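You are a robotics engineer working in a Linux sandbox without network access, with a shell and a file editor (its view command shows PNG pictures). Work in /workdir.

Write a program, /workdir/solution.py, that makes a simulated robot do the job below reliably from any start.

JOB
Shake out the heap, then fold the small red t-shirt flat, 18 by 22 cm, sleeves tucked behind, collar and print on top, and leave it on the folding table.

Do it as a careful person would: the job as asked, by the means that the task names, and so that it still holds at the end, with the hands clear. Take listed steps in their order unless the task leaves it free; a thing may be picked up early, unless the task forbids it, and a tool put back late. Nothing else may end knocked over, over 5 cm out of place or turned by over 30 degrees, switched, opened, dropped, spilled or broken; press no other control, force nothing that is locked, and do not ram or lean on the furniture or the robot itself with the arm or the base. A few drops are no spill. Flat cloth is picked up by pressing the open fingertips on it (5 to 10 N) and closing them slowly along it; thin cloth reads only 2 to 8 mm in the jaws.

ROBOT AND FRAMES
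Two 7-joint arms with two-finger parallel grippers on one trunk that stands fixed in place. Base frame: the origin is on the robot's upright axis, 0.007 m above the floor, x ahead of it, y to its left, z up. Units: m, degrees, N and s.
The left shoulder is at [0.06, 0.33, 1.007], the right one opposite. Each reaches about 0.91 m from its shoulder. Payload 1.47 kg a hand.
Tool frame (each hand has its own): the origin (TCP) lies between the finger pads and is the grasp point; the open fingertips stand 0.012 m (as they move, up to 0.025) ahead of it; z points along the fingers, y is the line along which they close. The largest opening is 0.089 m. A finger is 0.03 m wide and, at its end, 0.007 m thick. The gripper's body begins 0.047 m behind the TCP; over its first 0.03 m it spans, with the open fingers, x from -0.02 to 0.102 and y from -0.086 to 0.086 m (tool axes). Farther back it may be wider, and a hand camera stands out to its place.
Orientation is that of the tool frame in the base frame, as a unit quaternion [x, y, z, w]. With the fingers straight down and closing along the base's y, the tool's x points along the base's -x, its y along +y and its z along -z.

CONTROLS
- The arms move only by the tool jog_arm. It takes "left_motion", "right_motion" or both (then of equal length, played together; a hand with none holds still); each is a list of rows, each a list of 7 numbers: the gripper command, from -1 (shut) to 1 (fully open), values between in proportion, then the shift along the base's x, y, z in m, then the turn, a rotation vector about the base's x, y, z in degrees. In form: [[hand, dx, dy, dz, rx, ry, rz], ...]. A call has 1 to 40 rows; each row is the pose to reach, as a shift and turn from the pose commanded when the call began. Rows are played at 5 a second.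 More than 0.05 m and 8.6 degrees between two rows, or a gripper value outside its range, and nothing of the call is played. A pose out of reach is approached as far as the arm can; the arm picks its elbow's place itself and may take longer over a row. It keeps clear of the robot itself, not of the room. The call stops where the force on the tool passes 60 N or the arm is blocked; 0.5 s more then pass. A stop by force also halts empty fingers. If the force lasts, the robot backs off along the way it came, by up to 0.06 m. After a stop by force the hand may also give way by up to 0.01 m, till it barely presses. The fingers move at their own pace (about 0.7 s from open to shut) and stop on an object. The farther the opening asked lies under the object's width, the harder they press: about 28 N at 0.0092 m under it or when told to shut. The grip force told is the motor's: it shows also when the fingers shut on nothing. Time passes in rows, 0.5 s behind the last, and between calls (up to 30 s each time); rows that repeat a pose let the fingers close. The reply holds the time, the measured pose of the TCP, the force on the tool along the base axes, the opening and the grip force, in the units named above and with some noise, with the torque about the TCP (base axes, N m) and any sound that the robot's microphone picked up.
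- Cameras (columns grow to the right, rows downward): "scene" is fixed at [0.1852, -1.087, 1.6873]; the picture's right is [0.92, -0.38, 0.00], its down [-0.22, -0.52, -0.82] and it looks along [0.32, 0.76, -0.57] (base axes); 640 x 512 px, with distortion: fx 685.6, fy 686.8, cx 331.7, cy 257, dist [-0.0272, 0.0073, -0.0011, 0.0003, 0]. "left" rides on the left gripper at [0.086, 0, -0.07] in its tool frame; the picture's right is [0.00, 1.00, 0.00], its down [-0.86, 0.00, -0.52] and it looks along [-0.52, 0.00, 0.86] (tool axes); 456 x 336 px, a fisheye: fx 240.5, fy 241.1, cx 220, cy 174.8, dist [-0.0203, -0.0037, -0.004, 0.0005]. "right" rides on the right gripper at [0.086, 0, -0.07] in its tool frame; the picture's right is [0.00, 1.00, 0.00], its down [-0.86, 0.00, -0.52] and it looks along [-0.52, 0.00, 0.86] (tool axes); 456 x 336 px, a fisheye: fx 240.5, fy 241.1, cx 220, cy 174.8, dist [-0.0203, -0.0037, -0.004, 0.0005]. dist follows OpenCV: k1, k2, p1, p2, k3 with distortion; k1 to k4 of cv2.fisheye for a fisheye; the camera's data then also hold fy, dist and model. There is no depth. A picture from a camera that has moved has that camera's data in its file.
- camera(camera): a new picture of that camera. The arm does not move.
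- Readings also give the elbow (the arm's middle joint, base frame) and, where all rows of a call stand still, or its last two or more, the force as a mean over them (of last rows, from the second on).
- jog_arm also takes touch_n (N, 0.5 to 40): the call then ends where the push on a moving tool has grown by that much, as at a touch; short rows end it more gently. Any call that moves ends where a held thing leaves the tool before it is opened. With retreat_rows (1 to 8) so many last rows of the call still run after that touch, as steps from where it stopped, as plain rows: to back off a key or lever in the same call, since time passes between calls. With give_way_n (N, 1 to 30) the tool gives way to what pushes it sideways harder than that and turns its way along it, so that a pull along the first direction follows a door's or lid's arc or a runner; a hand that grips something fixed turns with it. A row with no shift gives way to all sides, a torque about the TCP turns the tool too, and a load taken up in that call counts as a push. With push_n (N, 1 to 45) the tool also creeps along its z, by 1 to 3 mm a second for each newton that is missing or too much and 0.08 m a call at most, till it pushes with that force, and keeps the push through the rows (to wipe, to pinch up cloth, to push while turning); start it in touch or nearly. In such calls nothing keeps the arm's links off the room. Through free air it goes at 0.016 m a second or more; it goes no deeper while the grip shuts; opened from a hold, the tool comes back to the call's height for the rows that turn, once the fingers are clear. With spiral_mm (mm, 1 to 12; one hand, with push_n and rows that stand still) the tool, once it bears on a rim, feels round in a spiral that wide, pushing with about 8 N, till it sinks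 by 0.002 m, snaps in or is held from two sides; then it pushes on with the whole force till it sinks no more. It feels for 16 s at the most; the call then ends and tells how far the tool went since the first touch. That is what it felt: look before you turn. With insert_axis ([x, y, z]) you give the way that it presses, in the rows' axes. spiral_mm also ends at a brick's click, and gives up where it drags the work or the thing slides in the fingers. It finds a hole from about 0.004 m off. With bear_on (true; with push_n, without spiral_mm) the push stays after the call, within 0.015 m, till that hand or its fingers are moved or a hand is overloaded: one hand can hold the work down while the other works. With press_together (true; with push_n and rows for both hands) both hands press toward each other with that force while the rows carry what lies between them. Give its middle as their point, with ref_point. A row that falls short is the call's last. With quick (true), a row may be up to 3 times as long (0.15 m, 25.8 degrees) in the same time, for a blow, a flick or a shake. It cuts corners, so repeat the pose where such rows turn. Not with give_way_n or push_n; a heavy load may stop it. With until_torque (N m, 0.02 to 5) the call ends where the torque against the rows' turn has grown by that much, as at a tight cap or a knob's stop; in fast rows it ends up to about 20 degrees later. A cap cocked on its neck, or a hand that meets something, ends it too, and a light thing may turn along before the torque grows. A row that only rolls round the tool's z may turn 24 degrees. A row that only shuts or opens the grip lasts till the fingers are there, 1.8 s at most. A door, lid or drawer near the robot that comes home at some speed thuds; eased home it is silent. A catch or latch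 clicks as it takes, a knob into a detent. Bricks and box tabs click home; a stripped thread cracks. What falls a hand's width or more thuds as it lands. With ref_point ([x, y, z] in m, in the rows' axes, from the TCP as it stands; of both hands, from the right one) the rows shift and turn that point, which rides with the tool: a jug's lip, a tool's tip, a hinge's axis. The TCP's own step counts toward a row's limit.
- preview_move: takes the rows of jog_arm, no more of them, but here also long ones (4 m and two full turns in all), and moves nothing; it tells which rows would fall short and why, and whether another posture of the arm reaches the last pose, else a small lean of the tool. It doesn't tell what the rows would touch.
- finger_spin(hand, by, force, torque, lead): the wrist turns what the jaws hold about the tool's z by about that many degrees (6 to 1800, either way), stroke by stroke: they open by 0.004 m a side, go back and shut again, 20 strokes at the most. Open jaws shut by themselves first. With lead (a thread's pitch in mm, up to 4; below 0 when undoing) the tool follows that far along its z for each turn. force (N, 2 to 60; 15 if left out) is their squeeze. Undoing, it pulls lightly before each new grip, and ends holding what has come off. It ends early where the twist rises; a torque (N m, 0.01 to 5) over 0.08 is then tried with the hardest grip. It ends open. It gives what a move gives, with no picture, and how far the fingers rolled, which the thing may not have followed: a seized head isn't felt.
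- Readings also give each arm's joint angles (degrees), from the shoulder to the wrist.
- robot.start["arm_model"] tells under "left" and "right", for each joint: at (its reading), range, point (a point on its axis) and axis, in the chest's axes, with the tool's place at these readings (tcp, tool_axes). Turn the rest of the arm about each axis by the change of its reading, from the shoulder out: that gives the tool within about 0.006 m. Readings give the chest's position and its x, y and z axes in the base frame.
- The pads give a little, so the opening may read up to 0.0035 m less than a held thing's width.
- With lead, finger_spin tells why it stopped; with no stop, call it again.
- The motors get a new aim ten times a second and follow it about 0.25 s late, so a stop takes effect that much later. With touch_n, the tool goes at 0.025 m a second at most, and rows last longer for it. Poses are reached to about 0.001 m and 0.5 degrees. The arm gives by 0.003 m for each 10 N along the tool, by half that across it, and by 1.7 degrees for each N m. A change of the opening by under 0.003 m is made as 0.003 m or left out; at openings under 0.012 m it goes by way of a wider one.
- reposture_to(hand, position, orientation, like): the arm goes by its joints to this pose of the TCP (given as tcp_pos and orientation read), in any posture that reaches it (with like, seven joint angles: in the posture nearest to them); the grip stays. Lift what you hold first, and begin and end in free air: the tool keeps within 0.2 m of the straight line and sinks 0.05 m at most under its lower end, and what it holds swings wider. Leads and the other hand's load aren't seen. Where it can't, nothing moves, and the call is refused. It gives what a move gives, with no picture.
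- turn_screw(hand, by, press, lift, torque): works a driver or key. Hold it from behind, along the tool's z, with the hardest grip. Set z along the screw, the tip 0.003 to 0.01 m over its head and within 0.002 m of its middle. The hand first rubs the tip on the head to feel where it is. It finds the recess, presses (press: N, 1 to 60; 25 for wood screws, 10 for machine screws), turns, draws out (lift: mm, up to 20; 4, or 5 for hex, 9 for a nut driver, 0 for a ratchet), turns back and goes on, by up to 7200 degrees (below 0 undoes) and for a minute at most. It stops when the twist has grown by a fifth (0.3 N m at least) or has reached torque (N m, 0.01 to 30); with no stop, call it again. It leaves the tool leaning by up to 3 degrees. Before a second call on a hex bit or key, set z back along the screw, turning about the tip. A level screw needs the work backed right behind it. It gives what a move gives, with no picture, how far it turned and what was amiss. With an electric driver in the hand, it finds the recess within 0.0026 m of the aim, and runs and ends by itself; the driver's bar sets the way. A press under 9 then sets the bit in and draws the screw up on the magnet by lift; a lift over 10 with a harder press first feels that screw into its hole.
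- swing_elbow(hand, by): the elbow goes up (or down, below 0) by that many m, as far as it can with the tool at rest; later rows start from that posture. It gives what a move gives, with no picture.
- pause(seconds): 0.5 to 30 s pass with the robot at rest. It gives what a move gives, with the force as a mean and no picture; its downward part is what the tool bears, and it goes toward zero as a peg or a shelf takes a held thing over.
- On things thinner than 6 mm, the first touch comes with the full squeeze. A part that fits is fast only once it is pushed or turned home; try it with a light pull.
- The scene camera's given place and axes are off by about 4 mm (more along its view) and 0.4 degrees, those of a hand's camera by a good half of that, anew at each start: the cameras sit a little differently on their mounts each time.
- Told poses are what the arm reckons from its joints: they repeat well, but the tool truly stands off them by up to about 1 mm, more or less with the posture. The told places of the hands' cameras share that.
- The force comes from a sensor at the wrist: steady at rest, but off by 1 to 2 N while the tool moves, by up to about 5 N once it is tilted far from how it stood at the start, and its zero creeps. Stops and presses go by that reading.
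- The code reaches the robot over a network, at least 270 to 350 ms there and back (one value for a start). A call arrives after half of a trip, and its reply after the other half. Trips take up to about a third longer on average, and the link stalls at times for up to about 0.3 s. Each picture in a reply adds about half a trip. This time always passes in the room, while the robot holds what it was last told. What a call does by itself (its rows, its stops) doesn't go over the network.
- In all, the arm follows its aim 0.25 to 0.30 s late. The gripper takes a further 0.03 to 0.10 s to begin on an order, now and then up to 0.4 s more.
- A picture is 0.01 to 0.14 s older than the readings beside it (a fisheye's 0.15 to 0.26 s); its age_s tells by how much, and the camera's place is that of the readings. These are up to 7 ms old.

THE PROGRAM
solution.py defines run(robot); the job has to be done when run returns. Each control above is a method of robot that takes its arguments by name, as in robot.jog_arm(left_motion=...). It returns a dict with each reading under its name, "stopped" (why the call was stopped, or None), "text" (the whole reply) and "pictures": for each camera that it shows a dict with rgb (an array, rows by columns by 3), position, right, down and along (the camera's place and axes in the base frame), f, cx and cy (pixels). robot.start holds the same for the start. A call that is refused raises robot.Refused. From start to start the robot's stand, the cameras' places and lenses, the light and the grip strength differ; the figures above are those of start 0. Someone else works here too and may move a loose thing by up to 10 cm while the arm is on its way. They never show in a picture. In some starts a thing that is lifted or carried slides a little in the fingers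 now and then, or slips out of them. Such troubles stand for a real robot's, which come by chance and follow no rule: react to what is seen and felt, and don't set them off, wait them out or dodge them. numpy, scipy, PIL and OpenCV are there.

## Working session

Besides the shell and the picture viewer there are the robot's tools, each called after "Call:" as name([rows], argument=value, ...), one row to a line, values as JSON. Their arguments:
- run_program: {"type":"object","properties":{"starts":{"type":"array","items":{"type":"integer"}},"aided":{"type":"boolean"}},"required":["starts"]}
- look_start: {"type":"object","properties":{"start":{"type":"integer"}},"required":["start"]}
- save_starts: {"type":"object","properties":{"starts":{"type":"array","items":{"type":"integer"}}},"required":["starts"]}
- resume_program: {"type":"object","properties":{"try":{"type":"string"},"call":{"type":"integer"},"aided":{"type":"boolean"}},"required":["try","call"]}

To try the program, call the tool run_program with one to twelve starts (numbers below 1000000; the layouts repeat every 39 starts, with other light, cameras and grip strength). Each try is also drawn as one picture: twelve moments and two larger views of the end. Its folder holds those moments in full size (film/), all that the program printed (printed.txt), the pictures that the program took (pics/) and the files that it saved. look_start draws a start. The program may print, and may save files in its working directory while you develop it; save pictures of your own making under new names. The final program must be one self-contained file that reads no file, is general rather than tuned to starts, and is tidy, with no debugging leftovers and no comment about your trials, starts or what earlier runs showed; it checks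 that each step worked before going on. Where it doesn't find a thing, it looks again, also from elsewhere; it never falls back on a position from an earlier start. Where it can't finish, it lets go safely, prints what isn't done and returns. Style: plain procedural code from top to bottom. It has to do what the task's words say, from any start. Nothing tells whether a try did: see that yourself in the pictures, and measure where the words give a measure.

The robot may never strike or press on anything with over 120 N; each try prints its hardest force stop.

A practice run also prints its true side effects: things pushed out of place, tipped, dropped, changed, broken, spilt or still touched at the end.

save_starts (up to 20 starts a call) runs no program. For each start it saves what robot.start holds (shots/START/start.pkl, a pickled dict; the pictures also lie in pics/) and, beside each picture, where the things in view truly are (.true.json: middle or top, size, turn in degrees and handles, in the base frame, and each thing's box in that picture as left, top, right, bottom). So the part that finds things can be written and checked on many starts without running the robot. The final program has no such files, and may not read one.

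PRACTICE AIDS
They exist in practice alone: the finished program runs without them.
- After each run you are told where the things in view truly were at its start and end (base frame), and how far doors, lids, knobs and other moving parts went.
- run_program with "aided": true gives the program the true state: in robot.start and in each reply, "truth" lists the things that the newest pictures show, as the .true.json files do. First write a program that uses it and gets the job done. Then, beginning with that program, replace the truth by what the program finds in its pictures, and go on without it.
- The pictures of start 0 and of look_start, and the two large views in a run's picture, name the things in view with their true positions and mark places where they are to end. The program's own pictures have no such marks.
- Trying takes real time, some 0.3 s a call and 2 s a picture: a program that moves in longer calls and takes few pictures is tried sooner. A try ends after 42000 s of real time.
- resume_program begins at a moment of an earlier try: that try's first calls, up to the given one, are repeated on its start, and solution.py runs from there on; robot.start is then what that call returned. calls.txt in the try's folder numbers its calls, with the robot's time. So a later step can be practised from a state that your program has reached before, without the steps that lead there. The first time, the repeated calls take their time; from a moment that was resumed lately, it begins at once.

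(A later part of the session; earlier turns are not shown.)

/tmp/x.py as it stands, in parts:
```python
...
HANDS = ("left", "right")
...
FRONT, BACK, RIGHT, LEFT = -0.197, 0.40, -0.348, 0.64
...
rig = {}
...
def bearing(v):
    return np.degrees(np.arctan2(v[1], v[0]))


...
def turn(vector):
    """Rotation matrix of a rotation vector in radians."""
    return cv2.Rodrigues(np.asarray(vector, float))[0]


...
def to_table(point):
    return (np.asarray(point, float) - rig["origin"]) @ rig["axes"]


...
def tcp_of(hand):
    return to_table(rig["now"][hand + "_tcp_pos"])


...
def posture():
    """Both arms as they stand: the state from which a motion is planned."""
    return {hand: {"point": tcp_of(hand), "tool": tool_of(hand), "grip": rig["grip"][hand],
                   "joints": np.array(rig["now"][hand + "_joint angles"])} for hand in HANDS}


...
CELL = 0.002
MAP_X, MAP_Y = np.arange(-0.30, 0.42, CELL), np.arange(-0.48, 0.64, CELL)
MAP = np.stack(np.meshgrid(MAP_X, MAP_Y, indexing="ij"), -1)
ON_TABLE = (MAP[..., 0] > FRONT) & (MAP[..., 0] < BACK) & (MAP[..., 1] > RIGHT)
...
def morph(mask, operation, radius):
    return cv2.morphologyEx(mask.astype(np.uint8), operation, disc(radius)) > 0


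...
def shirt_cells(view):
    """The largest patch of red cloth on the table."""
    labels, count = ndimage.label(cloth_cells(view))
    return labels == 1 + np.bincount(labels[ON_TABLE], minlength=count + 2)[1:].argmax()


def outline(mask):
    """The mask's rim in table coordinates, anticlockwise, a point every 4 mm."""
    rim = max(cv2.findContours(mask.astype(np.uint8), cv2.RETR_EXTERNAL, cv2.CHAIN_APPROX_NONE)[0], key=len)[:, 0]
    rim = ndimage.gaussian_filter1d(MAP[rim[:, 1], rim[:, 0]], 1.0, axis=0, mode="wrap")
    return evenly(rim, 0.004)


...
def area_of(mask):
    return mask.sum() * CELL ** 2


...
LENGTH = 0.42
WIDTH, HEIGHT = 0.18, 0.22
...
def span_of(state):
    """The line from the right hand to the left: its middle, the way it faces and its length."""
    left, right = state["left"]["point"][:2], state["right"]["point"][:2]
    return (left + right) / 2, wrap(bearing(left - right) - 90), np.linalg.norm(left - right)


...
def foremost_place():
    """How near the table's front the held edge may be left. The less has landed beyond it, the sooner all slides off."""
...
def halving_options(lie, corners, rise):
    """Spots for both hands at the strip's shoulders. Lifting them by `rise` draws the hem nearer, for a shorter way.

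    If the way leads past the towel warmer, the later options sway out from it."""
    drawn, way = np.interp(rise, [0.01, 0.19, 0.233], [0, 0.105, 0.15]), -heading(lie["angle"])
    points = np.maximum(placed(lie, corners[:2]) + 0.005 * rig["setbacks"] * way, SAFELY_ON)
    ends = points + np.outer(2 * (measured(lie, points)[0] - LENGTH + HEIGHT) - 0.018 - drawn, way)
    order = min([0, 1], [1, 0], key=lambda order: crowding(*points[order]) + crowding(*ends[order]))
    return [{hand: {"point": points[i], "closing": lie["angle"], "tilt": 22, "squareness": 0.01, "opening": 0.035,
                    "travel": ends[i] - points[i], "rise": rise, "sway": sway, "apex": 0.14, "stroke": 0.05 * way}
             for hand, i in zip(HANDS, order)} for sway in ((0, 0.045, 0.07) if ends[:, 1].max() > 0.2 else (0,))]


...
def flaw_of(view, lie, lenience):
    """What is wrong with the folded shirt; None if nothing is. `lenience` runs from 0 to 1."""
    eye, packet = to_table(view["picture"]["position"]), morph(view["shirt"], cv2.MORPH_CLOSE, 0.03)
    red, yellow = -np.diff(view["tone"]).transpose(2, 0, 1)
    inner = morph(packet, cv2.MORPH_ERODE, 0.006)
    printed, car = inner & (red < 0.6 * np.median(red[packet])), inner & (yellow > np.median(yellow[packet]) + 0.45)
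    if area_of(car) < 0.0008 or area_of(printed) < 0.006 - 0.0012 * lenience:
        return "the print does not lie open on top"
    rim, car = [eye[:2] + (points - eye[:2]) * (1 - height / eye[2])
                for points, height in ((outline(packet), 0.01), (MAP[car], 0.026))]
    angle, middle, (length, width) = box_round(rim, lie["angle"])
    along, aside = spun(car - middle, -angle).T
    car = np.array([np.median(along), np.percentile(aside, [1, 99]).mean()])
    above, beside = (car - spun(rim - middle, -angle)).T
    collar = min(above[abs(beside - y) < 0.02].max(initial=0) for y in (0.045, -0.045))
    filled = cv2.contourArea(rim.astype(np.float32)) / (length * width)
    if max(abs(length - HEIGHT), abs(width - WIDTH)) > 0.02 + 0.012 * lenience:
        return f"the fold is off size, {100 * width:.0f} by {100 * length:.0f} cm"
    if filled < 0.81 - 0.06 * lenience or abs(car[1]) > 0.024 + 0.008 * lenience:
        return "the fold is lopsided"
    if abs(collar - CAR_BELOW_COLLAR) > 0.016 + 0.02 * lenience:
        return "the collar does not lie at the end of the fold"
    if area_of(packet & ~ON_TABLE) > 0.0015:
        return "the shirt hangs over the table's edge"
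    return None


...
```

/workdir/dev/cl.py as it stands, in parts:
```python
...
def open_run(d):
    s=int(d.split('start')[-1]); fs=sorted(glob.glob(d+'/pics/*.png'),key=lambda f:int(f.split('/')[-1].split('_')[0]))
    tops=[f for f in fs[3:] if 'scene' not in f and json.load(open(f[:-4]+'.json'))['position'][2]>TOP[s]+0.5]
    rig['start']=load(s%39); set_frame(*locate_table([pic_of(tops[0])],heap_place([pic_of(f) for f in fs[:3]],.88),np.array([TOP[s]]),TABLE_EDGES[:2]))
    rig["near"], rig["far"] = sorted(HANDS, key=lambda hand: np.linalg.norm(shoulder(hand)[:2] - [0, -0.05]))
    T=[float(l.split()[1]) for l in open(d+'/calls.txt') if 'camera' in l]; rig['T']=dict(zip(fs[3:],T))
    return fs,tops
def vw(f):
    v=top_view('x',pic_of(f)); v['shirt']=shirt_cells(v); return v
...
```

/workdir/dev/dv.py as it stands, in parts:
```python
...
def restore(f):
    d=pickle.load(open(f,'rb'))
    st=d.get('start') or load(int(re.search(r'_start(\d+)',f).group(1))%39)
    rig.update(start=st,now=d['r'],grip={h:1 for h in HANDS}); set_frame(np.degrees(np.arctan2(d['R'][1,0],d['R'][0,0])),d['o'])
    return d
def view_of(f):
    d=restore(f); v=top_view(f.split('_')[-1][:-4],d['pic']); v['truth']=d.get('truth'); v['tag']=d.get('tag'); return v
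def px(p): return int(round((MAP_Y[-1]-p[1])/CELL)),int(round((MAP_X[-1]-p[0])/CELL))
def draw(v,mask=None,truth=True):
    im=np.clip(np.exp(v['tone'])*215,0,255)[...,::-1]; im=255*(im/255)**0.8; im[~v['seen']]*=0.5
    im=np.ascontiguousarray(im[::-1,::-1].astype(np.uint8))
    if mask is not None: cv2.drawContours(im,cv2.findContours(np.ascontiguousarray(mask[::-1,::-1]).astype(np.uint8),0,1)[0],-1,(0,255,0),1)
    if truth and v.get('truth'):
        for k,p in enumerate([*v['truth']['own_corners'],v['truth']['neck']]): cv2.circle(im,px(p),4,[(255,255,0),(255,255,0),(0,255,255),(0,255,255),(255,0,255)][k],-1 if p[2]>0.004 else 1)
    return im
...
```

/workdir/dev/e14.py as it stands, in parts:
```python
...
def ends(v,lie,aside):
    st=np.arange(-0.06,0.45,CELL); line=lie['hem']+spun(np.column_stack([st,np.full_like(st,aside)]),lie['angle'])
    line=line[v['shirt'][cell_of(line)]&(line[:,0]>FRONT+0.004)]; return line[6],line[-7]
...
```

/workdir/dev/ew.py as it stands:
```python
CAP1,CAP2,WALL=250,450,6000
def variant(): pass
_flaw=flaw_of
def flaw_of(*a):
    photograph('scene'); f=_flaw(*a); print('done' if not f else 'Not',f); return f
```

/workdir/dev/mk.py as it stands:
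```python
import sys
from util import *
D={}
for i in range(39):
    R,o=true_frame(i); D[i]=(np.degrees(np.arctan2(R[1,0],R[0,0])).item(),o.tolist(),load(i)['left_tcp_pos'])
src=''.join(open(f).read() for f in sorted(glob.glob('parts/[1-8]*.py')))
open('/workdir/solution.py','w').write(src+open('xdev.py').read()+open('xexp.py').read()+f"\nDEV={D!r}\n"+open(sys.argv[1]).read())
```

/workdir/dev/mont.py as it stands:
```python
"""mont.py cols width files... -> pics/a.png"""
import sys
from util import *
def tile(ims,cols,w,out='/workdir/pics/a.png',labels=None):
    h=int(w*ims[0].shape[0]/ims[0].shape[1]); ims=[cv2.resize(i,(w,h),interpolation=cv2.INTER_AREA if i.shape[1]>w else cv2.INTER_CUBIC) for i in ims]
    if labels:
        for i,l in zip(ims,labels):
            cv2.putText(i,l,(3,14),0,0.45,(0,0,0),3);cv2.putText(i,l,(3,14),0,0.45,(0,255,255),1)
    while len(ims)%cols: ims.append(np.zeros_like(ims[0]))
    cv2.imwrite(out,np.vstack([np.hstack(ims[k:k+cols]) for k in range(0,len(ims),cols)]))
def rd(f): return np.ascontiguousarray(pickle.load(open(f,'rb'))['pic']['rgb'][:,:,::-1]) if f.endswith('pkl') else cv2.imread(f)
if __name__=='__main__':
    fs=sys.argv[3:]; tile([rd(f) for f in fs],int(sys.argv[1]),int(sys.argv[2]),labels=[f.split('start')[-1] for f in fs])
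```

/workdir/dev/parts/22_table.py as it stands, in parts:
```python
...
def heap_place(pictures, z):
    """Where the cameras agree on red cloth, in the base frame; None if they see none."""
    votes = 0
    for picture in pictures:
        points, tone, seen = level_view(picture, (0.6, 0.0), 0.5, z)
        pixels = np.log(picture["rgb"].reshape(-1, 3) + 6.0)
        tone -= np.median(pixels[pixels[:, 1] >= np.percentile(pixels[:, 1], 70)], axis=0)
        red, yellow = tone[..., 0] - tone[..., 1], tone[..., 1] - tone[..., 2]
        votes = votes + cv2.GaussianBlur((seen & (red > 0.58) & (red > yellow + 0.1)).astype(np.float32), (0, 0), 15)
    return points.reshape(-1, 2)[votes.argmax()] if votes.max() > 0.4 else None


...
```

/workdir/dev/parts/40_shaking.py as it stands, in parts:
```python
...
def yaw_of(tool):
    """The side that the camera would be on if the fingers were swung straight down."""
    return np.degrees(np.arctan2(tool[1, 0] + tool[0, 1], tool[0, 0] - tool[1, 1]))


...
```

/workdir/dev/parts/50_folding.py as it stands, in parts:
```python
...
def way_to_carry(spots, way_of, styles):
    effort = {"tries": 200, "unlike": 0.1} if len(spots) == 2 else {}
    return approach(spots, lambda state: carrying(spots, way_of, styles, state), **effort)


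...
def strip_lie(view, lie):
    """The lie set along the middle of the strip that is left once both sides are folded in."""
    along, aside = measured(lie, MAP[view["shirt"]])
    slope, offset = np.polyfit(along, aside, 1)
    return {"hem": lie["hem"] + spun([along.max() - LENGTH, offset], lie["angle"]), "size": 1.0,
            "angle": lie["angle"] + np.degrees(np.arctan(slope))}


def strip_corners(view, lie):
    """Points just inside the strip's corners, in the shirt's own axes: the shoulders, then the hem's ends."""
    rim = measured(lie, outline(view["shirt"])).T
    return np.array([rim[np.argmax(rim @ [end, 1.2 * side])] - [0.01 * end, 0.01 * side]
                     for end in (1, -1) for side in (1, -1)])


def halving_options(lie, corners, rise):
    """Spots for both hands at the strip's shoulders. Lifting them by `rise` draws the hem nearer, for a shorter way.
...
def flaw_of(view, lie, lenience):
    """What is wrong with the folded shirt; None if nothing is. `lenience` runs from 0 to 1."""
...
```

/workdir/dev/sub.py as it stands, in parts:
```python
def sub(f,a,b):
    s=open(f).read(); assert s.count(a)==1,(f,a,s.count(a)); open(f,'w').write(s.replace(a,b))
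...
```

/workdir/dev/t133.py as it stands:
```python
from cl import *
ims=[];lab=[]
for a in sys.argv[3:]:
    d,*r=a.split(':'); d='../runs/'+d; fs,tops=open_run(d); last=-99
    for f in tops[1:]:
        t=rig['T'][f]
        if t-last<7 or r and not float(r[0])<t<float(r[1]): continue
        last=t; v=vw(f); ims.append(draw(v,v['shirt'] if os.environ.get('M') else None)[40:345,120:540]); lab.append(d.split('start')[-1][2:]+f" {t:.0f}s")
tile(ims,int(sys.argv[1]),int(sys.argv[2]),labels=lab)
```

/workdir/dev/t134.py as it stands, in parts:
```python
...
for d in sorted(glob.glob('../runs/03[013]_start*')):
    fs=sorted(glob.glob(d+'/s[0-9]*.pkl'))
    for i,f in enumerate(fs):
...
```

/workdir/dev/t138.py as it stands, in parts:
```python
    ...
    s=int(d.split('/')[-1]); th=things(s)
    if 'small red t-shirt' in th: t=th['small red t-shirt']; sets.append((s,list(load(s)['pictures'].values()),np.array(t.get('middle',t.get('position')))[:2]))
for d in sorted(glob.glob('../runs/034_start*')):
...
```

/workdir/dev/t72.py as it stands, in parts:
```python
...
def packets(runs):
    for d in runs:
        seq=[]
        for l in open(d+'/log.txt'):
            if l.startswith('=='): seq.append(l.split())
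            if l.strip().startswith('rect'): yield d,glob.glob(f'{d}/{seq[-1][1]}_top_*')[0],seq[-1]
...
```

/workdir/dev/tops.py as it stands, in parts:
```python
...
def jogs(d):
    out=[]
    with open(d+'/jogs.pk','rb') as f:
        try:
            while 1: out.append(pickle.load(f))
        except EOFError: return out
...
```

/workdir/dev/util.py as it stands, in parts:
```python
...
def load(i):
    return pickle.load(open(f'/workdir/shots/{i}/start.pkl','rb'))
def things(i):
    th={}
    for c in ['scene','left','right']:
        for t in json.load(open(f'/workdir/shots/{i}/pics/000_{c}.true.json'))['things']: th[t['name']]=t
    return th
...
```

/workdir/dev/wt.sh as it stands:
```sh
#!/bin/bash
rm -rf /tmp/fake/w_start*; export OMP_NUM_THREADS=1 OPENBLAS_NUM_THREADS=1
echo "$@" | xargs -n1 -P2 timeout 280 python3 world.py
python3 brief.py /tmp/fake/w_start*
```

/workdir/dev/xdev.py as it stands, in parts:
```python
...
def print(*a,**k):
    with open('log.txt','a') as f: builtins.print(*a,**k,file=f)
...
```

```bash
cd /workdir/dev; python3 -c "
from util import *
print(things(0)['small red t-shirt'])"; sed -i "s/t.get('middle',t.get('position'))/np.mean(t['corners'],0)/" t138.py; time python3 t138.py
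```

```text
{'name': 'small red t-shirt', 'centre': [0.578, -0.111, 0.872], 'corners': [[0.49, -0.136, 0.865], [0.65, -0.195, 0.86], [0.639, -0.028, 0.848], [0.512, 0.007, 0.859]], 'top_z': 0.931, 'own_corners': [[0.639, -0.105, 0.848], [0.558, -0.133, 0.883], [0.514, 0.0, 0.847], [0.651, -0.165, 0.847]], 'lies_open': 0.21, 'neck': [0.537, -0.113, 0.855], 'box': [205, 171, 316, 251]}
throws whose next top view shows less cloth than the scene picture did: []
111
(0.58, 1, 0.1) heap [0.89 0.91 1.24 1.29] else [0.16 0.18 0.21 0.28] margin [0.86 0.9  1.12 1.22] [1002, 1009, 1004, 20]
(0.58, 1, 0) heap [1.24 1.3  1.34 1.34] else [0.16 0.18 0.21 0.28] margin [1.12 1.22 1.27 1.28] [1004, 20, 107, 1002]
(0.58, 0.8, 0) heap [1.24 1.3  1.34 1.36] else [0.16 0.18 0.21 0.28] margin [1.12 1.22 1.28 1.32] [1004, 20, 107, 263]
(0.58, 0.6, 0) heap [1.24 1.3  1.34 1.36] else [0.16 0.18 0.21 0.28] margin [1.12 1.22 1.28 1.32] [1004, 20, 107, 263]
(0.52, 0.8, 0) heap [1.32 1.39 1.39 1.43] else [0.2  0.23 0.29 0.3 ] margin [1.14 1.3  1.36 1.37] [1004, 20, 107, 17]
(0.58, 0, 0) heap [1.24 1.3  1.34 1.36] else [0.16 0.18 0.21 0.28] margin [1.12 1.22 1.28 1.32] [1004, 20, 107, 263]
real	0m8.506s
user	0m7.299s
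sys	0m0.532s
```

```bash
cd /workdir/dev; cat > ed.py <<'EOF'
from sub import *
sub('parts/22_table.py','(red > yellow + 0.1)','(red > 0.8 * yellow)')
EOF
python3 ed.py; cat > t139.py <<'EOF'
import dv
from dv import *
P=pickle.load(open('/tmp/packets.pk','rb')); ims=[];lab=[]; A=[]
for name,v,lie,rig['axes'],rig['origin'] in P:
    red, yellow = -np.diff(v["tone"]).transpose(2, 0, 1); sh=v['shirt']; inner=morph(sh,cv2.MORPH_ERODE,.006)
    A.append((round(area_of(inner&(yellow>np.median(yellow[sh])+.45))*1e4,1),name,round(float(np.median(red[sh])),2),round(float(np.median(yellow[sh])),2),round(float(np.percentile(yellow[inner],98)),2)))
    if (sh&~ON_TABLE).sum()>5:
        c=px(MAP[sh].mean(0)); im=cv2.getRectSubPix(draw(v,sh,False),(170,170),(float(c[0]),float(c[1]))); ims.append(cv2.resize(im,(340,340),interpolation=cv2.INTER_NEAREST)); lab.append(name+f' {area_of(morph(sh,cv2.MORPH_CLOSE,.03)&~ON_TABLE)*1e4:.0f}'); print(name,flaw_of(v,lie,0))
print(sorted(A)[:8]); tile(ims,5,340,labels=lab)
EOF
python3 t139.py
```

```text
31.224s65 the fold is off size, 20 by 21 cm
33.234s100 None
33.263s49 the fold is off size, 20 by 22 cm
33.263s104 the fold is off size, 20 by 23 cm
1004 542 the fold is off size, 21 by 23 cm
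1004 1349 the shirt hangs over the table's edge
1004 1908 the fold is off size, 21 by 22 cm
1004 2445 the fold is off size, 22 by 22 cm
[(np.float64(13.4), '33.263s49', 0.67, 0.23, 1.01), (np.float64(16.5), '33.239s35', 0.86, 0.39, 1.26), (np.float64(17.2), '33.237s70', 0.73, 0.14, 0.88), (np.float64(17.7), '1008 428', 0.65, 0.45, 1.15), (np.float64(19.4), '31.200s38', 0.9, 0.26, 1.63), (np.float64(19.4), '33.234s100', 0.76, 0.16, 1.05), (np.float64(20.3), '33.240s40', 0.76, 0.1, 0.98), (np.float64(20.4), '1011 371', 0.75, 0.13, 1.02)]
```

View /workdir/pics/a.png

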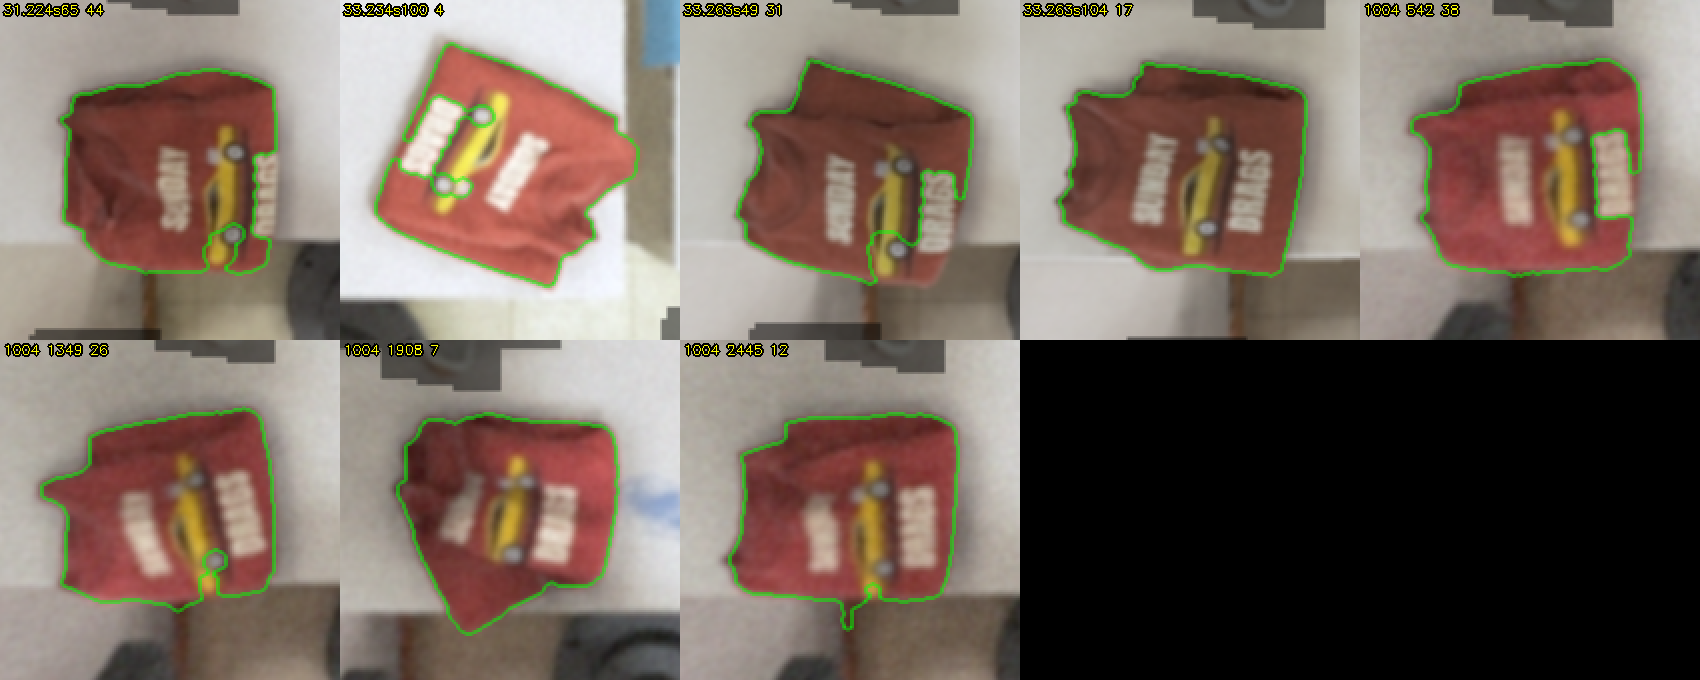

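```bash
cd /workdir/dev; cat > t140.py <<'EOF'
from tops import *
ims=[];lab=[]
for d in ['../runs/033_start263','../runs/033_start254','../runs/031_start224']:
    J=jogs(d); fs=sorted(glob.glob(d+'/s*_top_*')); T=[pickle.load(open(f,'rb'))['r']['t'] for f in fs]; V=[view_of(f) for f in fs]; A=[area_of(shirt_cells(v)) for v in V]
    for k in range(4,len(fs)-1):
        js=[j for j in J if T[k]<j[2]['t']<T[k+1]]; pi=[i for i,j in enumerate(js) if 'push_n' in j[1] and 'left_motion' in j[1] and 'right_motion' in j[1]]
        if not(pi and A[k]>0.06 and A[k+1]<0.05 and not any(j[1].get('touch_n') for j in js)): continue
        a,kw,b=js[pi[0]+1]
        for v in V[k:k+2]:
            im=cv2.resize(draw(v,None,False),None,fx=2,fy=2); P=lambda p:tuple(2*x for x in px(p))
            cv2.polylines(im,[np.array([P(p) for p in outline(shirt_cells(V[k]))])],True,(0,0,0),1)
            for h,c in zip(HANDS,((0,200,0),(255,0,0))):
                R0=Rotation.from_quat(a[h+'_orientation']).as_matrix()
                pts=[to_table(np.array(a[h+'_tcp_pos'])+r[1:4]+0.02*(turn(np.radians(r[4:]))@R0)[:,2]) for r in [[0]*7]+list(kw[h+'_motion'])]
                cv2.polylines(im,[np.array([P(p) for p in pts])],False,c,1)
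                for s,p in((a,pts[0]),(b,pts[-1])):
                    R=rig['axes'].T@Rotation.from_quat(s[h+'_orientation']).as_matrix(); cv2.line(im,P(p-.018*R[:,1]),P(p+.018*R[:,1]),c,2); cv2.line(im,P(p),P(p-.1*R[:,2]),(0,255,255),1)
            ims.append(im[330:660,110:720]); lab.append(d[-3:]+fs[k][-18:-10])
tile(ims,2,800,labels=lab)
EOF
python3 t140.py
```

```text
(no output)
```

View /workdir/pics/a.png

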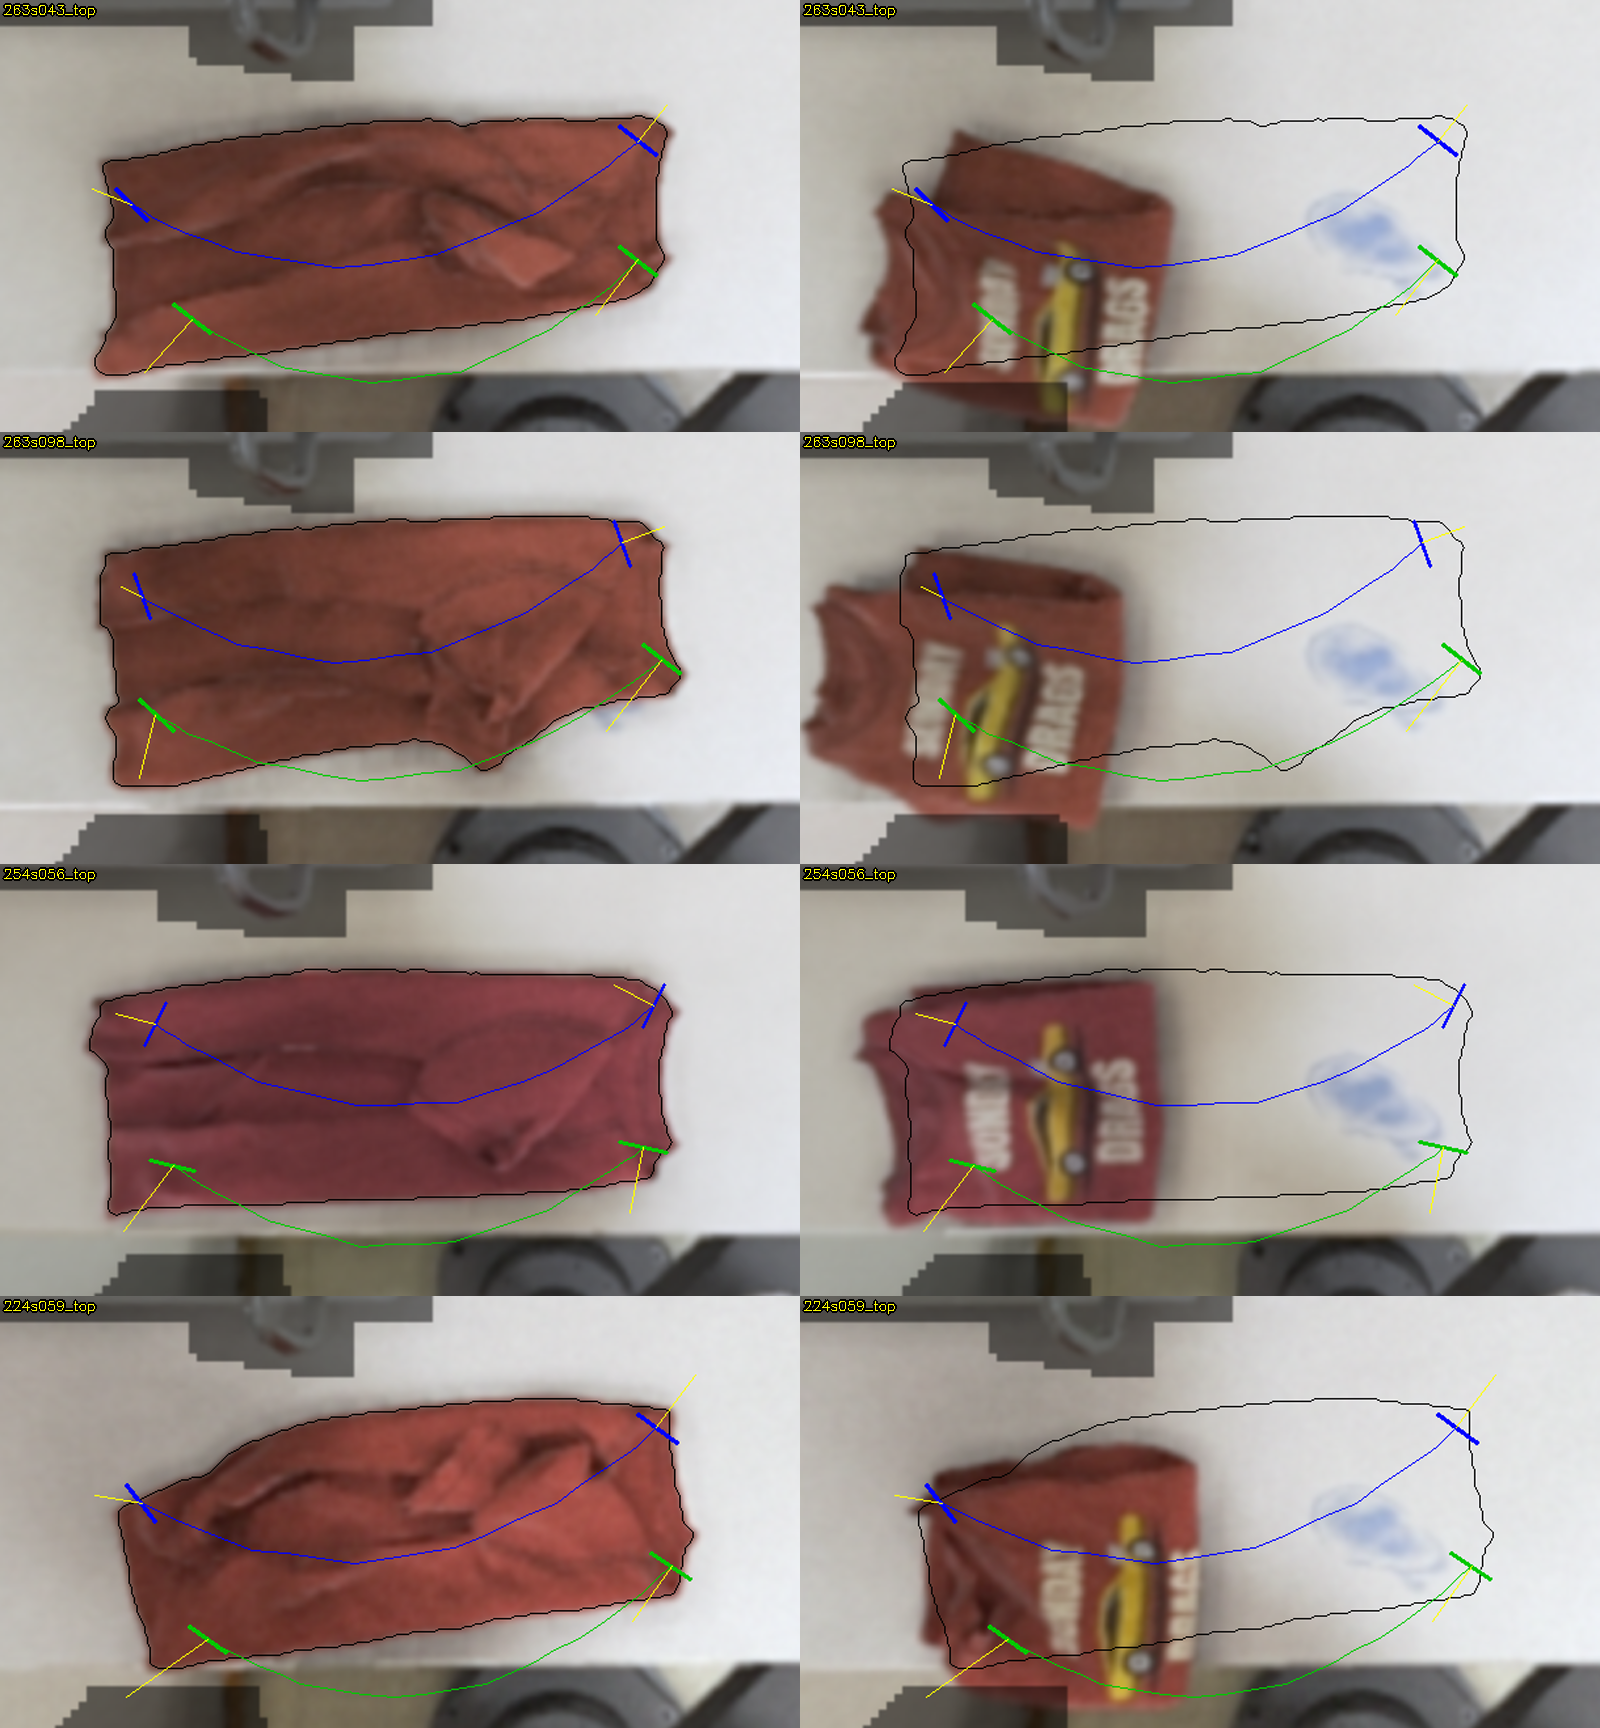

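```bash
cd /workdir/dev; cat > t141.py <<'EOF'
import dv,time
from dv import *
S=[]
for f in ['033_start263/s043','033_start263/s098','033_start254/s056','031_start224/s059']:
    f=glob.glob('../runs/'+f+'*')[0]; v=view_of(f); v['shirt']=shirt_cells(v); S.append((f,v))
import cl
fs,tops=cl.open_run('../runs/034_start1004')
for t in (386,440,1240,1752,1784,2287,2346):
    f=min(tops,key=lambda f:abs(rig['T'][f]-t)); S.append((S[0][0],cl.vw(f)))
def lie_of(v):
    P=MAP[v['shirt']]; a=np.linalg.eigh(np.cov(P.T))[1][:,1]; a*=-np.sign(a[1]); l={'hem':P.mean(0)-.21*a,'angle':bearing(a),'size':1.}
    return strip_lie(v,strip_lie(v,l))
pickle.dump([(f,v,lie_of(v)) for f,v in S],open('/tmp/cstrips.pk','wb'))
EOF
python3 t141.py; cat > t142.py <<'EOF'
import time
from dv import *
S=pickle.load(open('/tmp/cstrips.pk','rb'))
for k in range(int(sys.argv[1]),len(S),2):
    f,v,lie=S[k]; restore(f); rig.update(setbacks=0,luck=np.random.default_rng(0),near='right',far='left'); t=time.time(); res=None
    spots=halving_options(lie,strip_corners(v,lie),0.01)[0]
    for sway in (0,0.015,0.03,0.045,0.07):
        for leans in ((45,25),(8,None,-8)):
            w=not res and way_to_carry({h:{**s,'sway':sway} for h,s in spots.items()},fold_way,leans)
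            if w: res=(sway,leans,{h:(round(yaw_of(T)),T[:,2].round(2).tolist()) for h,T in w[1].items()})
    print(k,round(lie['angle']),{h:s['point'].round(3).tolist() for h,s in spots.items()},res,round(time.time()-t),flush=True)
EOF
export OMP_NUM_THREADS=1 OPENBLAS_NUM_THREADS=1; (timeout 500 python3 t142.py 0 & timeout 500 python3 t142.py 1; wait) | sort -n
```

```text
0 -82 {'left': [-0.122, 0.046], 'right': [-0.016, 0.037]} (0.045, (8, None, -8), {'left': (-7, [0.66, -0.09, -0.74]), 'right': (83, [-0.04, -0.34, -0.94])}) 31
1 -84 {'left': [-0.098, 0.026], 'right': [0.006, 0.047]} (0.07, (8, None, -8), {'left': (-39, [0.52, -0.42, -0.74]), 'right': (-69, [-0.13, 0.32, -0.94])}) 18
2 -88 {'left': [-0.14, 0.043], 'right': [-0.018, 0.038]} (0.03, (45, 25), {'left': (-43, [0.49, -0.45, -0.74]), 'right': (-58, [0.14, -0.22, -0.97])}) 14
3 -81 {'left': [-0.129, 0.026], 'right': [-0.012, 0.027]} (0.03, (8, None, -8), {'left': (-36, [0.54, -0.39, -0.74]), 'right': (144, [-0.21, 0.15, -0.97])}) 26
4 -95 {'left': [-0.149, 0.049], 'right': [-0.031, 0.017]} None 36
5 -80 {'left': [-0.109, 0.031], 'right': [0.008, 0.034]} (0.045, (8, None, -8), {'left': (-35, [0.55, -0.38, -0.74]), 'right': (-50, [0.0, 0.0, -1.0])}) 27
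6 -83 {'left': [-0.131, 0.067], 'right': [-0.026, 0.055]} (0.03, (8, None, -8), {'left': (-8, [0.66, -0.09, -0.74]), 'right': (-53, [-0.21, 0.27, -0.94])}) 17
7 -98 {'left': [-0.138, 0.019], 'right': [-0.062, 0.012]} None 14
8 -98 {'left': [-0.139, 0.021], 'right': [-0.06, 0.014]} None 15
9 -101 {'left': [-0.172, 0.03], 'right': [-0.07, 0.018]} None 22
10 -81 {'left': [-0.101, 0.021], 'right': [-0.002, 0.035]} (0.045, (8, None, -8), {'left': (-36, [0.54, -0.4, -0.74]), 'right': (129, [-0.16, 0.2, -0.97])}) 14
```

```bash
cd /workdir/dev; cat > ed.py <<'EOF'
from sub import *
sub(F,'''             for hand, i in zip(HANDS, order)} for sway in ((0, 0.045, 0.07) if ends[:, 1].max() > 0.2 else (0,))]''','''             for hand, i in zip(HANDS, order)} for sway in ((0, 0.03, 0.045, 0.07) if ends[:, 1].max() > 0.2 else (0,))]''')
sub(F,'- LENGTH + HEIGHT) - 0.018 - drawn','- LENGTH + HEIGHT) - 0.023 - drawn')
sub(F,'if area_of(packet & ~ON_TABLE) > 0.0015:','if area_of(packet & ~ON_TABLE) > 0.0025 + 0.002 * lenience:')
sub(F,'''    eye, packet = to_table(view["picture"]["position"]), morph(view["shirt"], cv2.MORPH_CLOSE, 0.03)
''','''    cloth = view["shirt"] & (ON_TABLE | morph(view["shirt"], cv2.MORPH_OPEN, 0.012))  # no streaks from the floor below
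    eye, packet = to_table(view["picture"]["position"]), morph(cloth, cv2.MORPH_CLOSE, 0.03)
''')
EOF
python3 ed.py; cat > t143.py <<'EOF'
import dv
from dv import *
P=pickle.load(open('/tmp/packets.pk','rb')); res={}
for name,v,lie,rig['axes'],rig['origin'] in P: res.setdefault(str(flaw_of(v,lie,0))[:20],[]).append(name)
for k,v in res.items(): print(k,len(v),v)
# the landing test on the recorded throws
out={}
for d in sorted(glob.glob('../runs/03[13]_start*')):
    fs=sorted(glob.glob(d+'/s[0-9]*.pkl'))
    for i,f in enumerate(fs):
        if '_scene_' not in f: continue
        restore(f)
        if max(tcp_of(h)[2] for h in HANDS)>0.06 or span_of(posture())[0][0]>-0.135: continue
        seq=iter(fs[i:i+3]); dv.photograph=lambda c:view_of(next(seq))
        out.setdefault(foremost_place(),[]).append(d[9:11]+'.'+d.split('start')[-1]+f[-20:-16])
print({k:(len(v),v[:8]) for k,v in out.items()})
EOF
python3 t143.py; python3 strip.py /tmp/x.py; python3 mk.py ew.py; time ./wt.sh 37 38 1 2 5 6 7 29 | cut -c1-260
```

```text
None 34 ['30.117s30', '30.122s33', '30.128s21', '30.141s26', '30.151s26', '31.206s35', '31.218s30', '33.234s32', '33.234s63', '33.234s100', '33.237s27', '33.244s32', '33.244s86', '33.245s32', '33.254s60', '33.46s49', '33.48s36', '33.48s80', '33.55s42', '33.55s83', '1001 380', '1002 578', '1003 736', '1003 1346', '1003 1912', '1004 1349', '1004 2445', '1005 403', '1006 439', '1007 621', '1008 428', '1009 322', '1010 359', '1011 371']
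the fold is lopsided 5 ['30.125s36', '31.200s38', '33.236s90', '33.240s40', '33.263s49']
the fold is off size 12 ['30.132s34', '30.148s39', '31.198s47', '31.211s43', '33.237s70', '33.239s35', '33.239s66', '33.239s92', '33.263s104', '1000 356', '1004 542', '1004 1908']
the collar does not  2 ['31.224s65', '1000 1124']
the print does not l 1 ['33.245s76']
{-0.197: (97, ['31.185s011', '31.185s025', '31.185s029', '31.185s037', '31.185s046', '31.185s066', '31.185s075', '31.197s020']), -0.115: (3, ['31.215s028', '33.254s070', '33.48s100'])}
unused []
1886 lines; long: []
1 234s |.21 1s |.44 HlTr |.73 HlTl* |.92 HlHrs |.92 Fr |.73 Fr |.46 . . SW |.46 S.010 |.24 |.24 rect 0.170 0.208 0.962 86.600 0.017 0.133 done None The shirt is shaken out and folded, and lies on the table wi
2 297s |.14 1s |.23 1s |.4 ?? |.74 TrTl* |.74 PASS HrHls |.4 |.56 HlHr |.9 HrHl |.88 Fr |.67 Fr |.47 . . SW |.47 . S.010 |.24 |.24 rect 0.176 0.205 0.964 86.680 0.006 0.132 done None The shirt is shaken out and folded, and lies on the table wi
5 202s |.16 1s |.38 ?? |.8 HlHr* |.94 Fl |.72 Fl |.49 . . SW |.49 S.010 |.25 |.25 rect 0.179 0.212 0.955 90.640 0.005 0.137 done None The shirt is shaken out and folded, and lies on the table wi
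6 199s |.29 1s |.45 TrHl |.7 TlHl* |.92 Fl |.73 Fl |.48 . . SW |.48 S.010 |.25 |.25 rect 0.178 0.210 0.951 87.760 0.014 0.133 done None The shirt is shaken out and folded, and lies on the table wi
7 264s |.22 1s |.36 ?? |.69 NlTr* |.91 nopass 1s |.43 ?? |.65 HrTr* |.93 Fr |.74 Fr |.47 . . SW |.47 . . . . S.010 |.24 |.24 rect 0.173 0.213 0.933 86.640 0.014 0.138 done None The shirt is shaken out and folded, and lies on the table wi
29 201s |.18 1s |.42 ?? |.63 HrTr* |.88 Fr |.68 Fr |.44 . . SW |.44 . . . . . S.010 |.23 |.23 rect 0.167 0.209 0.936 84.280 0.007 0.136 done None The shirt is shaken out and folded, and lies on the table wi
37 333s |.18 1s |.19 1s |.44 HrTl |.7 HrTr* |.94 |.94 -HrTr |.94 |.94 -HrHls |.94 -HlTl |.94 HlHrs |.94 Fr |.74 Fr |.46 . . SW |.46 S.010 |.24 |.24 rect 0.172 0.209 0.950 87.440 0.017 0.134 done None The shirt is shaken out and folded, and lies on the table wi
38 277s |.21 1s |.24 1s |.41 ?? |.66 TrTl* |.79 nopass ------------HrHl |.92 HlHrs |.92 Fr |.72 Fr |.46 . . SW |.47 S.010 |.24 |.24 rect 0.172 0.207 0.965 86.960 0.014 0.132 done None The shirt is shaken out and folded, and lies on the table wi
real	1m43.779s
user	3m15.164s
sys	0m3.093s
```

```bash
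cd /workdir/dev; cat > t144.py <<'EOF'
import dv
from dv import *
out=[]
def add(v,name):
    sh=shirt_cells(v)
    if sh.sum()<500: return
    front=sh[np.searchsorted(MAP_X,FRONT+0.003)].sum()*CELL; right=sh[:,np.searchsorted(MAP_Y,RIGHT+0.003)].sum()*CELL
    if max(front,right)>0.1: out.append((area_of(sh&ON_TABLE)/max(front,right),name,draw(v,None,False)[80:360,130:560]))
for d in sorted(glob.glob('../runs/03[013]_start*')):
    for f in sorted(glob.glob(d+'/s*_top_*'))[2:]: add(view_of(f),d[9:11]+'.'+d.split('start')[-1]+f.split('/')[-1][:4])
import cl
for d in sorted(glob.glob('../runs/034_start*')):
    fs,tops=cl.open_run(d)
    for f in tops[2:]: add(cl.vw(f),d[-4:]+f" {rig['T'][f]:.0f}")
out.sort(key=lambda o:o[0]); print(len(out)); tile([o[2] for o in out[:40]],8,240,labels=[o[1] for o in out[:40]])
EOF
time python3 t144.py
```

```text
257
real	1m15.271s
user	1m5.801s
sys	0m9.338s
```

View /workdir/pics/a.png

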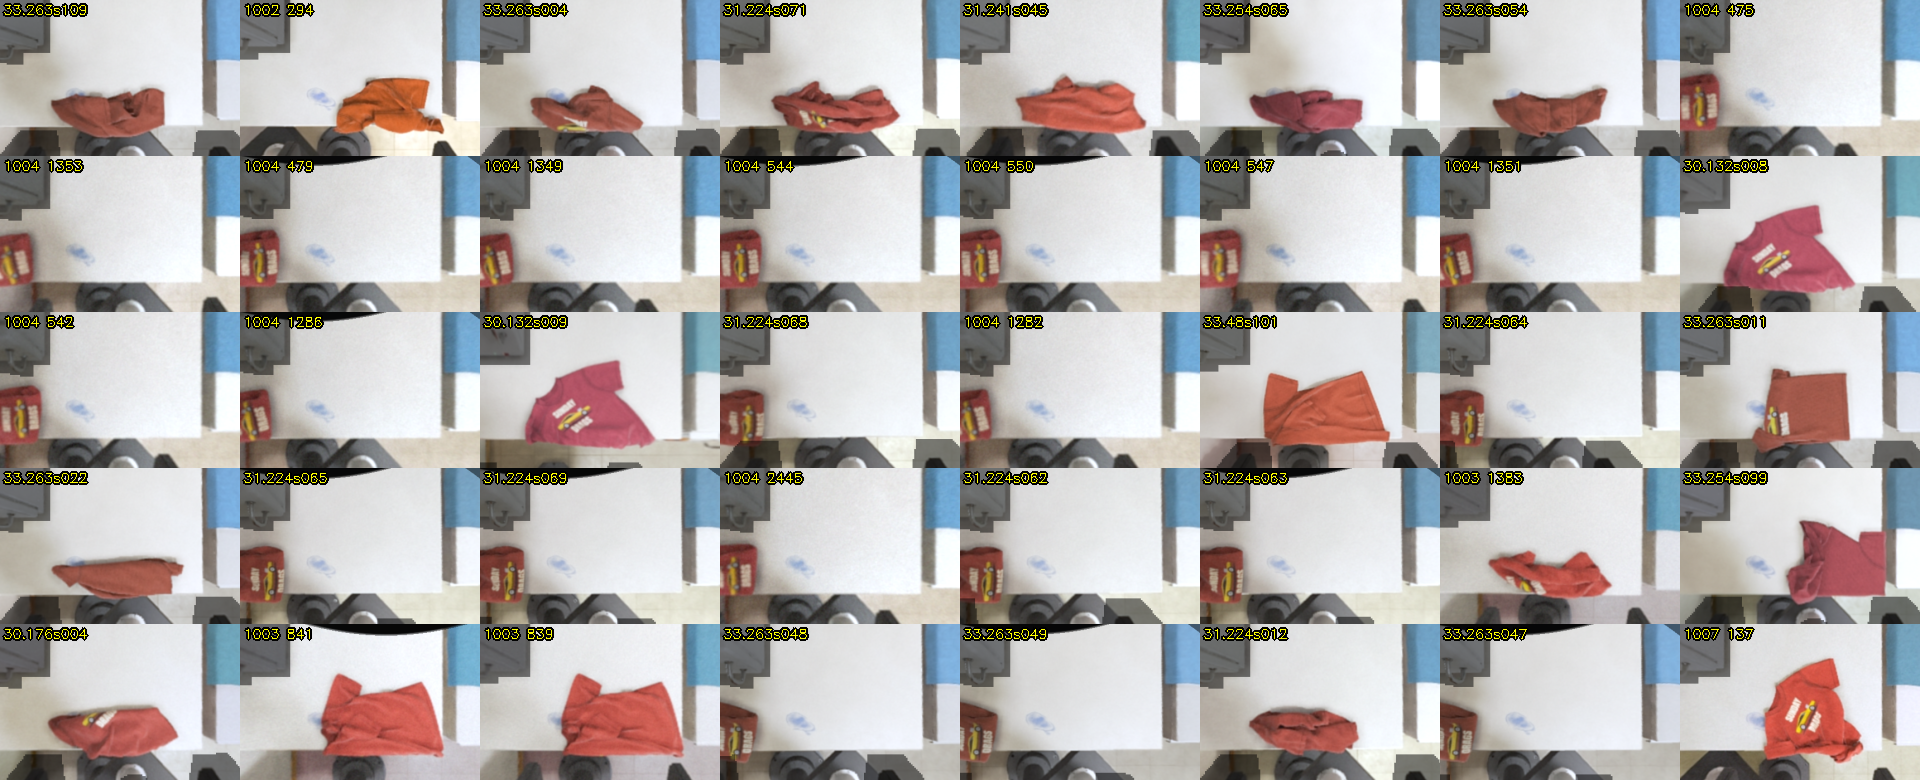

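```bash
cd /workdir/dev; cat > t145.py <<'EOF'
from tops import *
ST={**dict.fromkeys((0,1,4,8,9,12,14,15,19,21,25,26,28,30,34,35,37,38),'A'),**dict.fromkeys((7,20,29),'C'),**dict.fromkeys((2,11,17),'D')}
out={}
for d in sorted(glob.glob('../runs/03[13]_start*')):
    J=jogs(d); fs=sorted(glob.glob(d+'/s*_top_*'))[1:]; T=[pickle.load(open(f,'rb'))['r']['t'] for f in fs]; st=ST.get(int(d.split('start')[-1])%39,'B')
    for k in range(len(fs)-1):
        restore(fs[k+1])
        for a,kw,b in J:
            hs=[h for h in HANDS if h+'_motion' in kw]
            if T[k]<b['t']<T[k+1] and len(hs)==1 and kw[hs[0]+'_motion'][-1][0]==-1:
                p,q=[to_table(s[hs[0]+'_tcp_pos']) for s in (a,b)]
                if p[2]>0.4 and q[2]<0.06:
                    P=MAP[shirt_cells(view_of(fs[k+1]))]; out.setdefault(st,[]).append((*p,*q[:2],P[:,0].mean(),P[:,0].min()))
for st,v in out.items():
    v=np.array(v); print(st,len(v),'mean',v.mean(0).round(3),'sd',v.std(0).round(3),'worst',np.sort(v[:,5])[:4].round(3))
print(np.array(out['C']).round(2))
EOF
python3 t145.py; python3 t133.py 7 270 034_start1002:0:400
```

```text
C 39 mean [-0.101 -0.252  0.533 -0.1    0.18  -0.104 -0.199] sd [0.002 0.007 0.018 0.001 0.001 0.024 0.024] worst [-0.149 -0.145 -0.145 -0.141]
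D 25 mean [-0.075 -0.222  0.526 -0.072  0.146 -0.07  -0.164] sd [0.011 0.1   0.031 0.008 0.114 0.017 0.016] worst [-0.115 -0.09  -0.087 -0.084]
B 41 mean [-0.066  0.135  0.529 -0.07  -0.278 -0.071 -0.162] sd [0.035 0.071 0.023 0.002 0.014 0.021 0.025] worst [-0.108 -0.107 -0.107 -0.104]
A 11 mean [-0.072 -0.251  0.535 -0.07   0.18  -0.055 -0.155] sd [0.001 0.001 0.001 0.001 0.001 0.02  0.03 ] worst [-0.093 -0.079 -0.067 -0.065]
[[-0.1  -0.25  0.53 -0.1   0.18 -0.09 -0.19]
 [-0.1  -0.25  0.53 -0.1   0.18 -0.1  -0.23]
 [-0.1  -0.25  0.53 -0.1   0.18 -0.13 -0.2 ]
 [-0.1  -0.25  0.54 -0.1   0.18 -0.08 -0.19]
 [-0.1  -0.25  0.54 -0.1   0.18 -0.07 -0.17]
 [-0.1  -0.25  0.54 -0.1   0.18 -0.11 -0.19]
 [-0.1  -0.25  0.54 -0.1   0.18 -0.11 -0.23]
 [-0.1  -0.25  0.54 -0.1   0.18 -0.12 -0.22]
 [-0.1  -0.25  0.53 -0.1   0.18 -0.12 -0.23]
 [-0.1  -0.25  0.54 -0.1   0.18 -0.08 -0.2 ]
 [-0.1  -0.25  0.54 -0.1   0.18 -0.08 -0.18]
 [-0.1  -0.25  0.54 -0.1   0.18 -0.13 -0.21]
 [-0.1  -0.25  0.54 -0.1   0.18 -0.06 -0.16]
 [-0.1  -0.25  0.53 -0.1   0.18 -0.14 -0.22]
 [-0.1  -0.25  0.54 -0.1   0.18 -0.08 -0.18]
 [-0.1  -0.25  0.54 -0.1   0.18 -0.08 -0.17]
 [-0.1  -0.25  0.54 -0.1   0.18 -0.1  -0.2 ]
 [-0.1  -0.25  0.54 -0.1   0.18 -0.09 -0.2 ]
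 [-0.1  -0.25  0.54 -0.1   0.18 -0.09 -0.17]
 [-0.1  -0.25  0.54 -0.1   0.18 -0.13 -0.22]
 [-0.1  -0.25  0.54 -0.1   0.18 -0.1  -0.2 ]
 [-0.1  -0.25  0.54 -0.1   0.18 -0.1  -0.19]
 [-0.1  -0.25  0.53 -0.1   0.18 -0.14 -0.22]
 [-0.1  -0.25  0.54 -0.1   0.18 -0.12 -0.21]
 [-0.1  -0.25  0.54 -0.1   0.18 -0.11 -0.21]
 [-0.1  -0.25  0.54 -0.1   0.18 -0.12 -0.22]
 [-0.1  -0.25  0.54 -0.1   0.18 -0.15 -0.22]
 [-0.1  -0.25  0.54 -0.1   0.18 -0.08 -0.16]
 [-0.1  -0.25  0.54 -0.1   0.18 -0.14 -0.21]
 [-0.1  -0.25  0.53 -0.1   0.18 -0.15 -0.24]
 [-0.1  -0.25  0.54 -0.1   0.18 -0.11 -0.22]
 [-0.1  -0.25  0.54 -0.1   0.18 -0.11 -0.2 ]
 [-0.1  -0.25  0.53 -0.1   0.18 -0.15 -0.24]
 [-0.1  -0.25  0.54 -0.1   0.18 -0.07 -0.15]
 [-0.1  -0.25  0.54 -0.1   0.18 -0.09 -0.18]
 [-0.1  -0.25  0.54 -0.1   0.18 -0.1  -0.21]
 [-0.1  -0.25  0.53 -0.1   0.18 -0.08 -0.16]
 [-0.1  -0.25  0.53 -0.1   0.18 -0.09 -0.2 ]
 [-0.11 -0.3   0.42 -0.1   0.18 -0.09 -0.17]]
```

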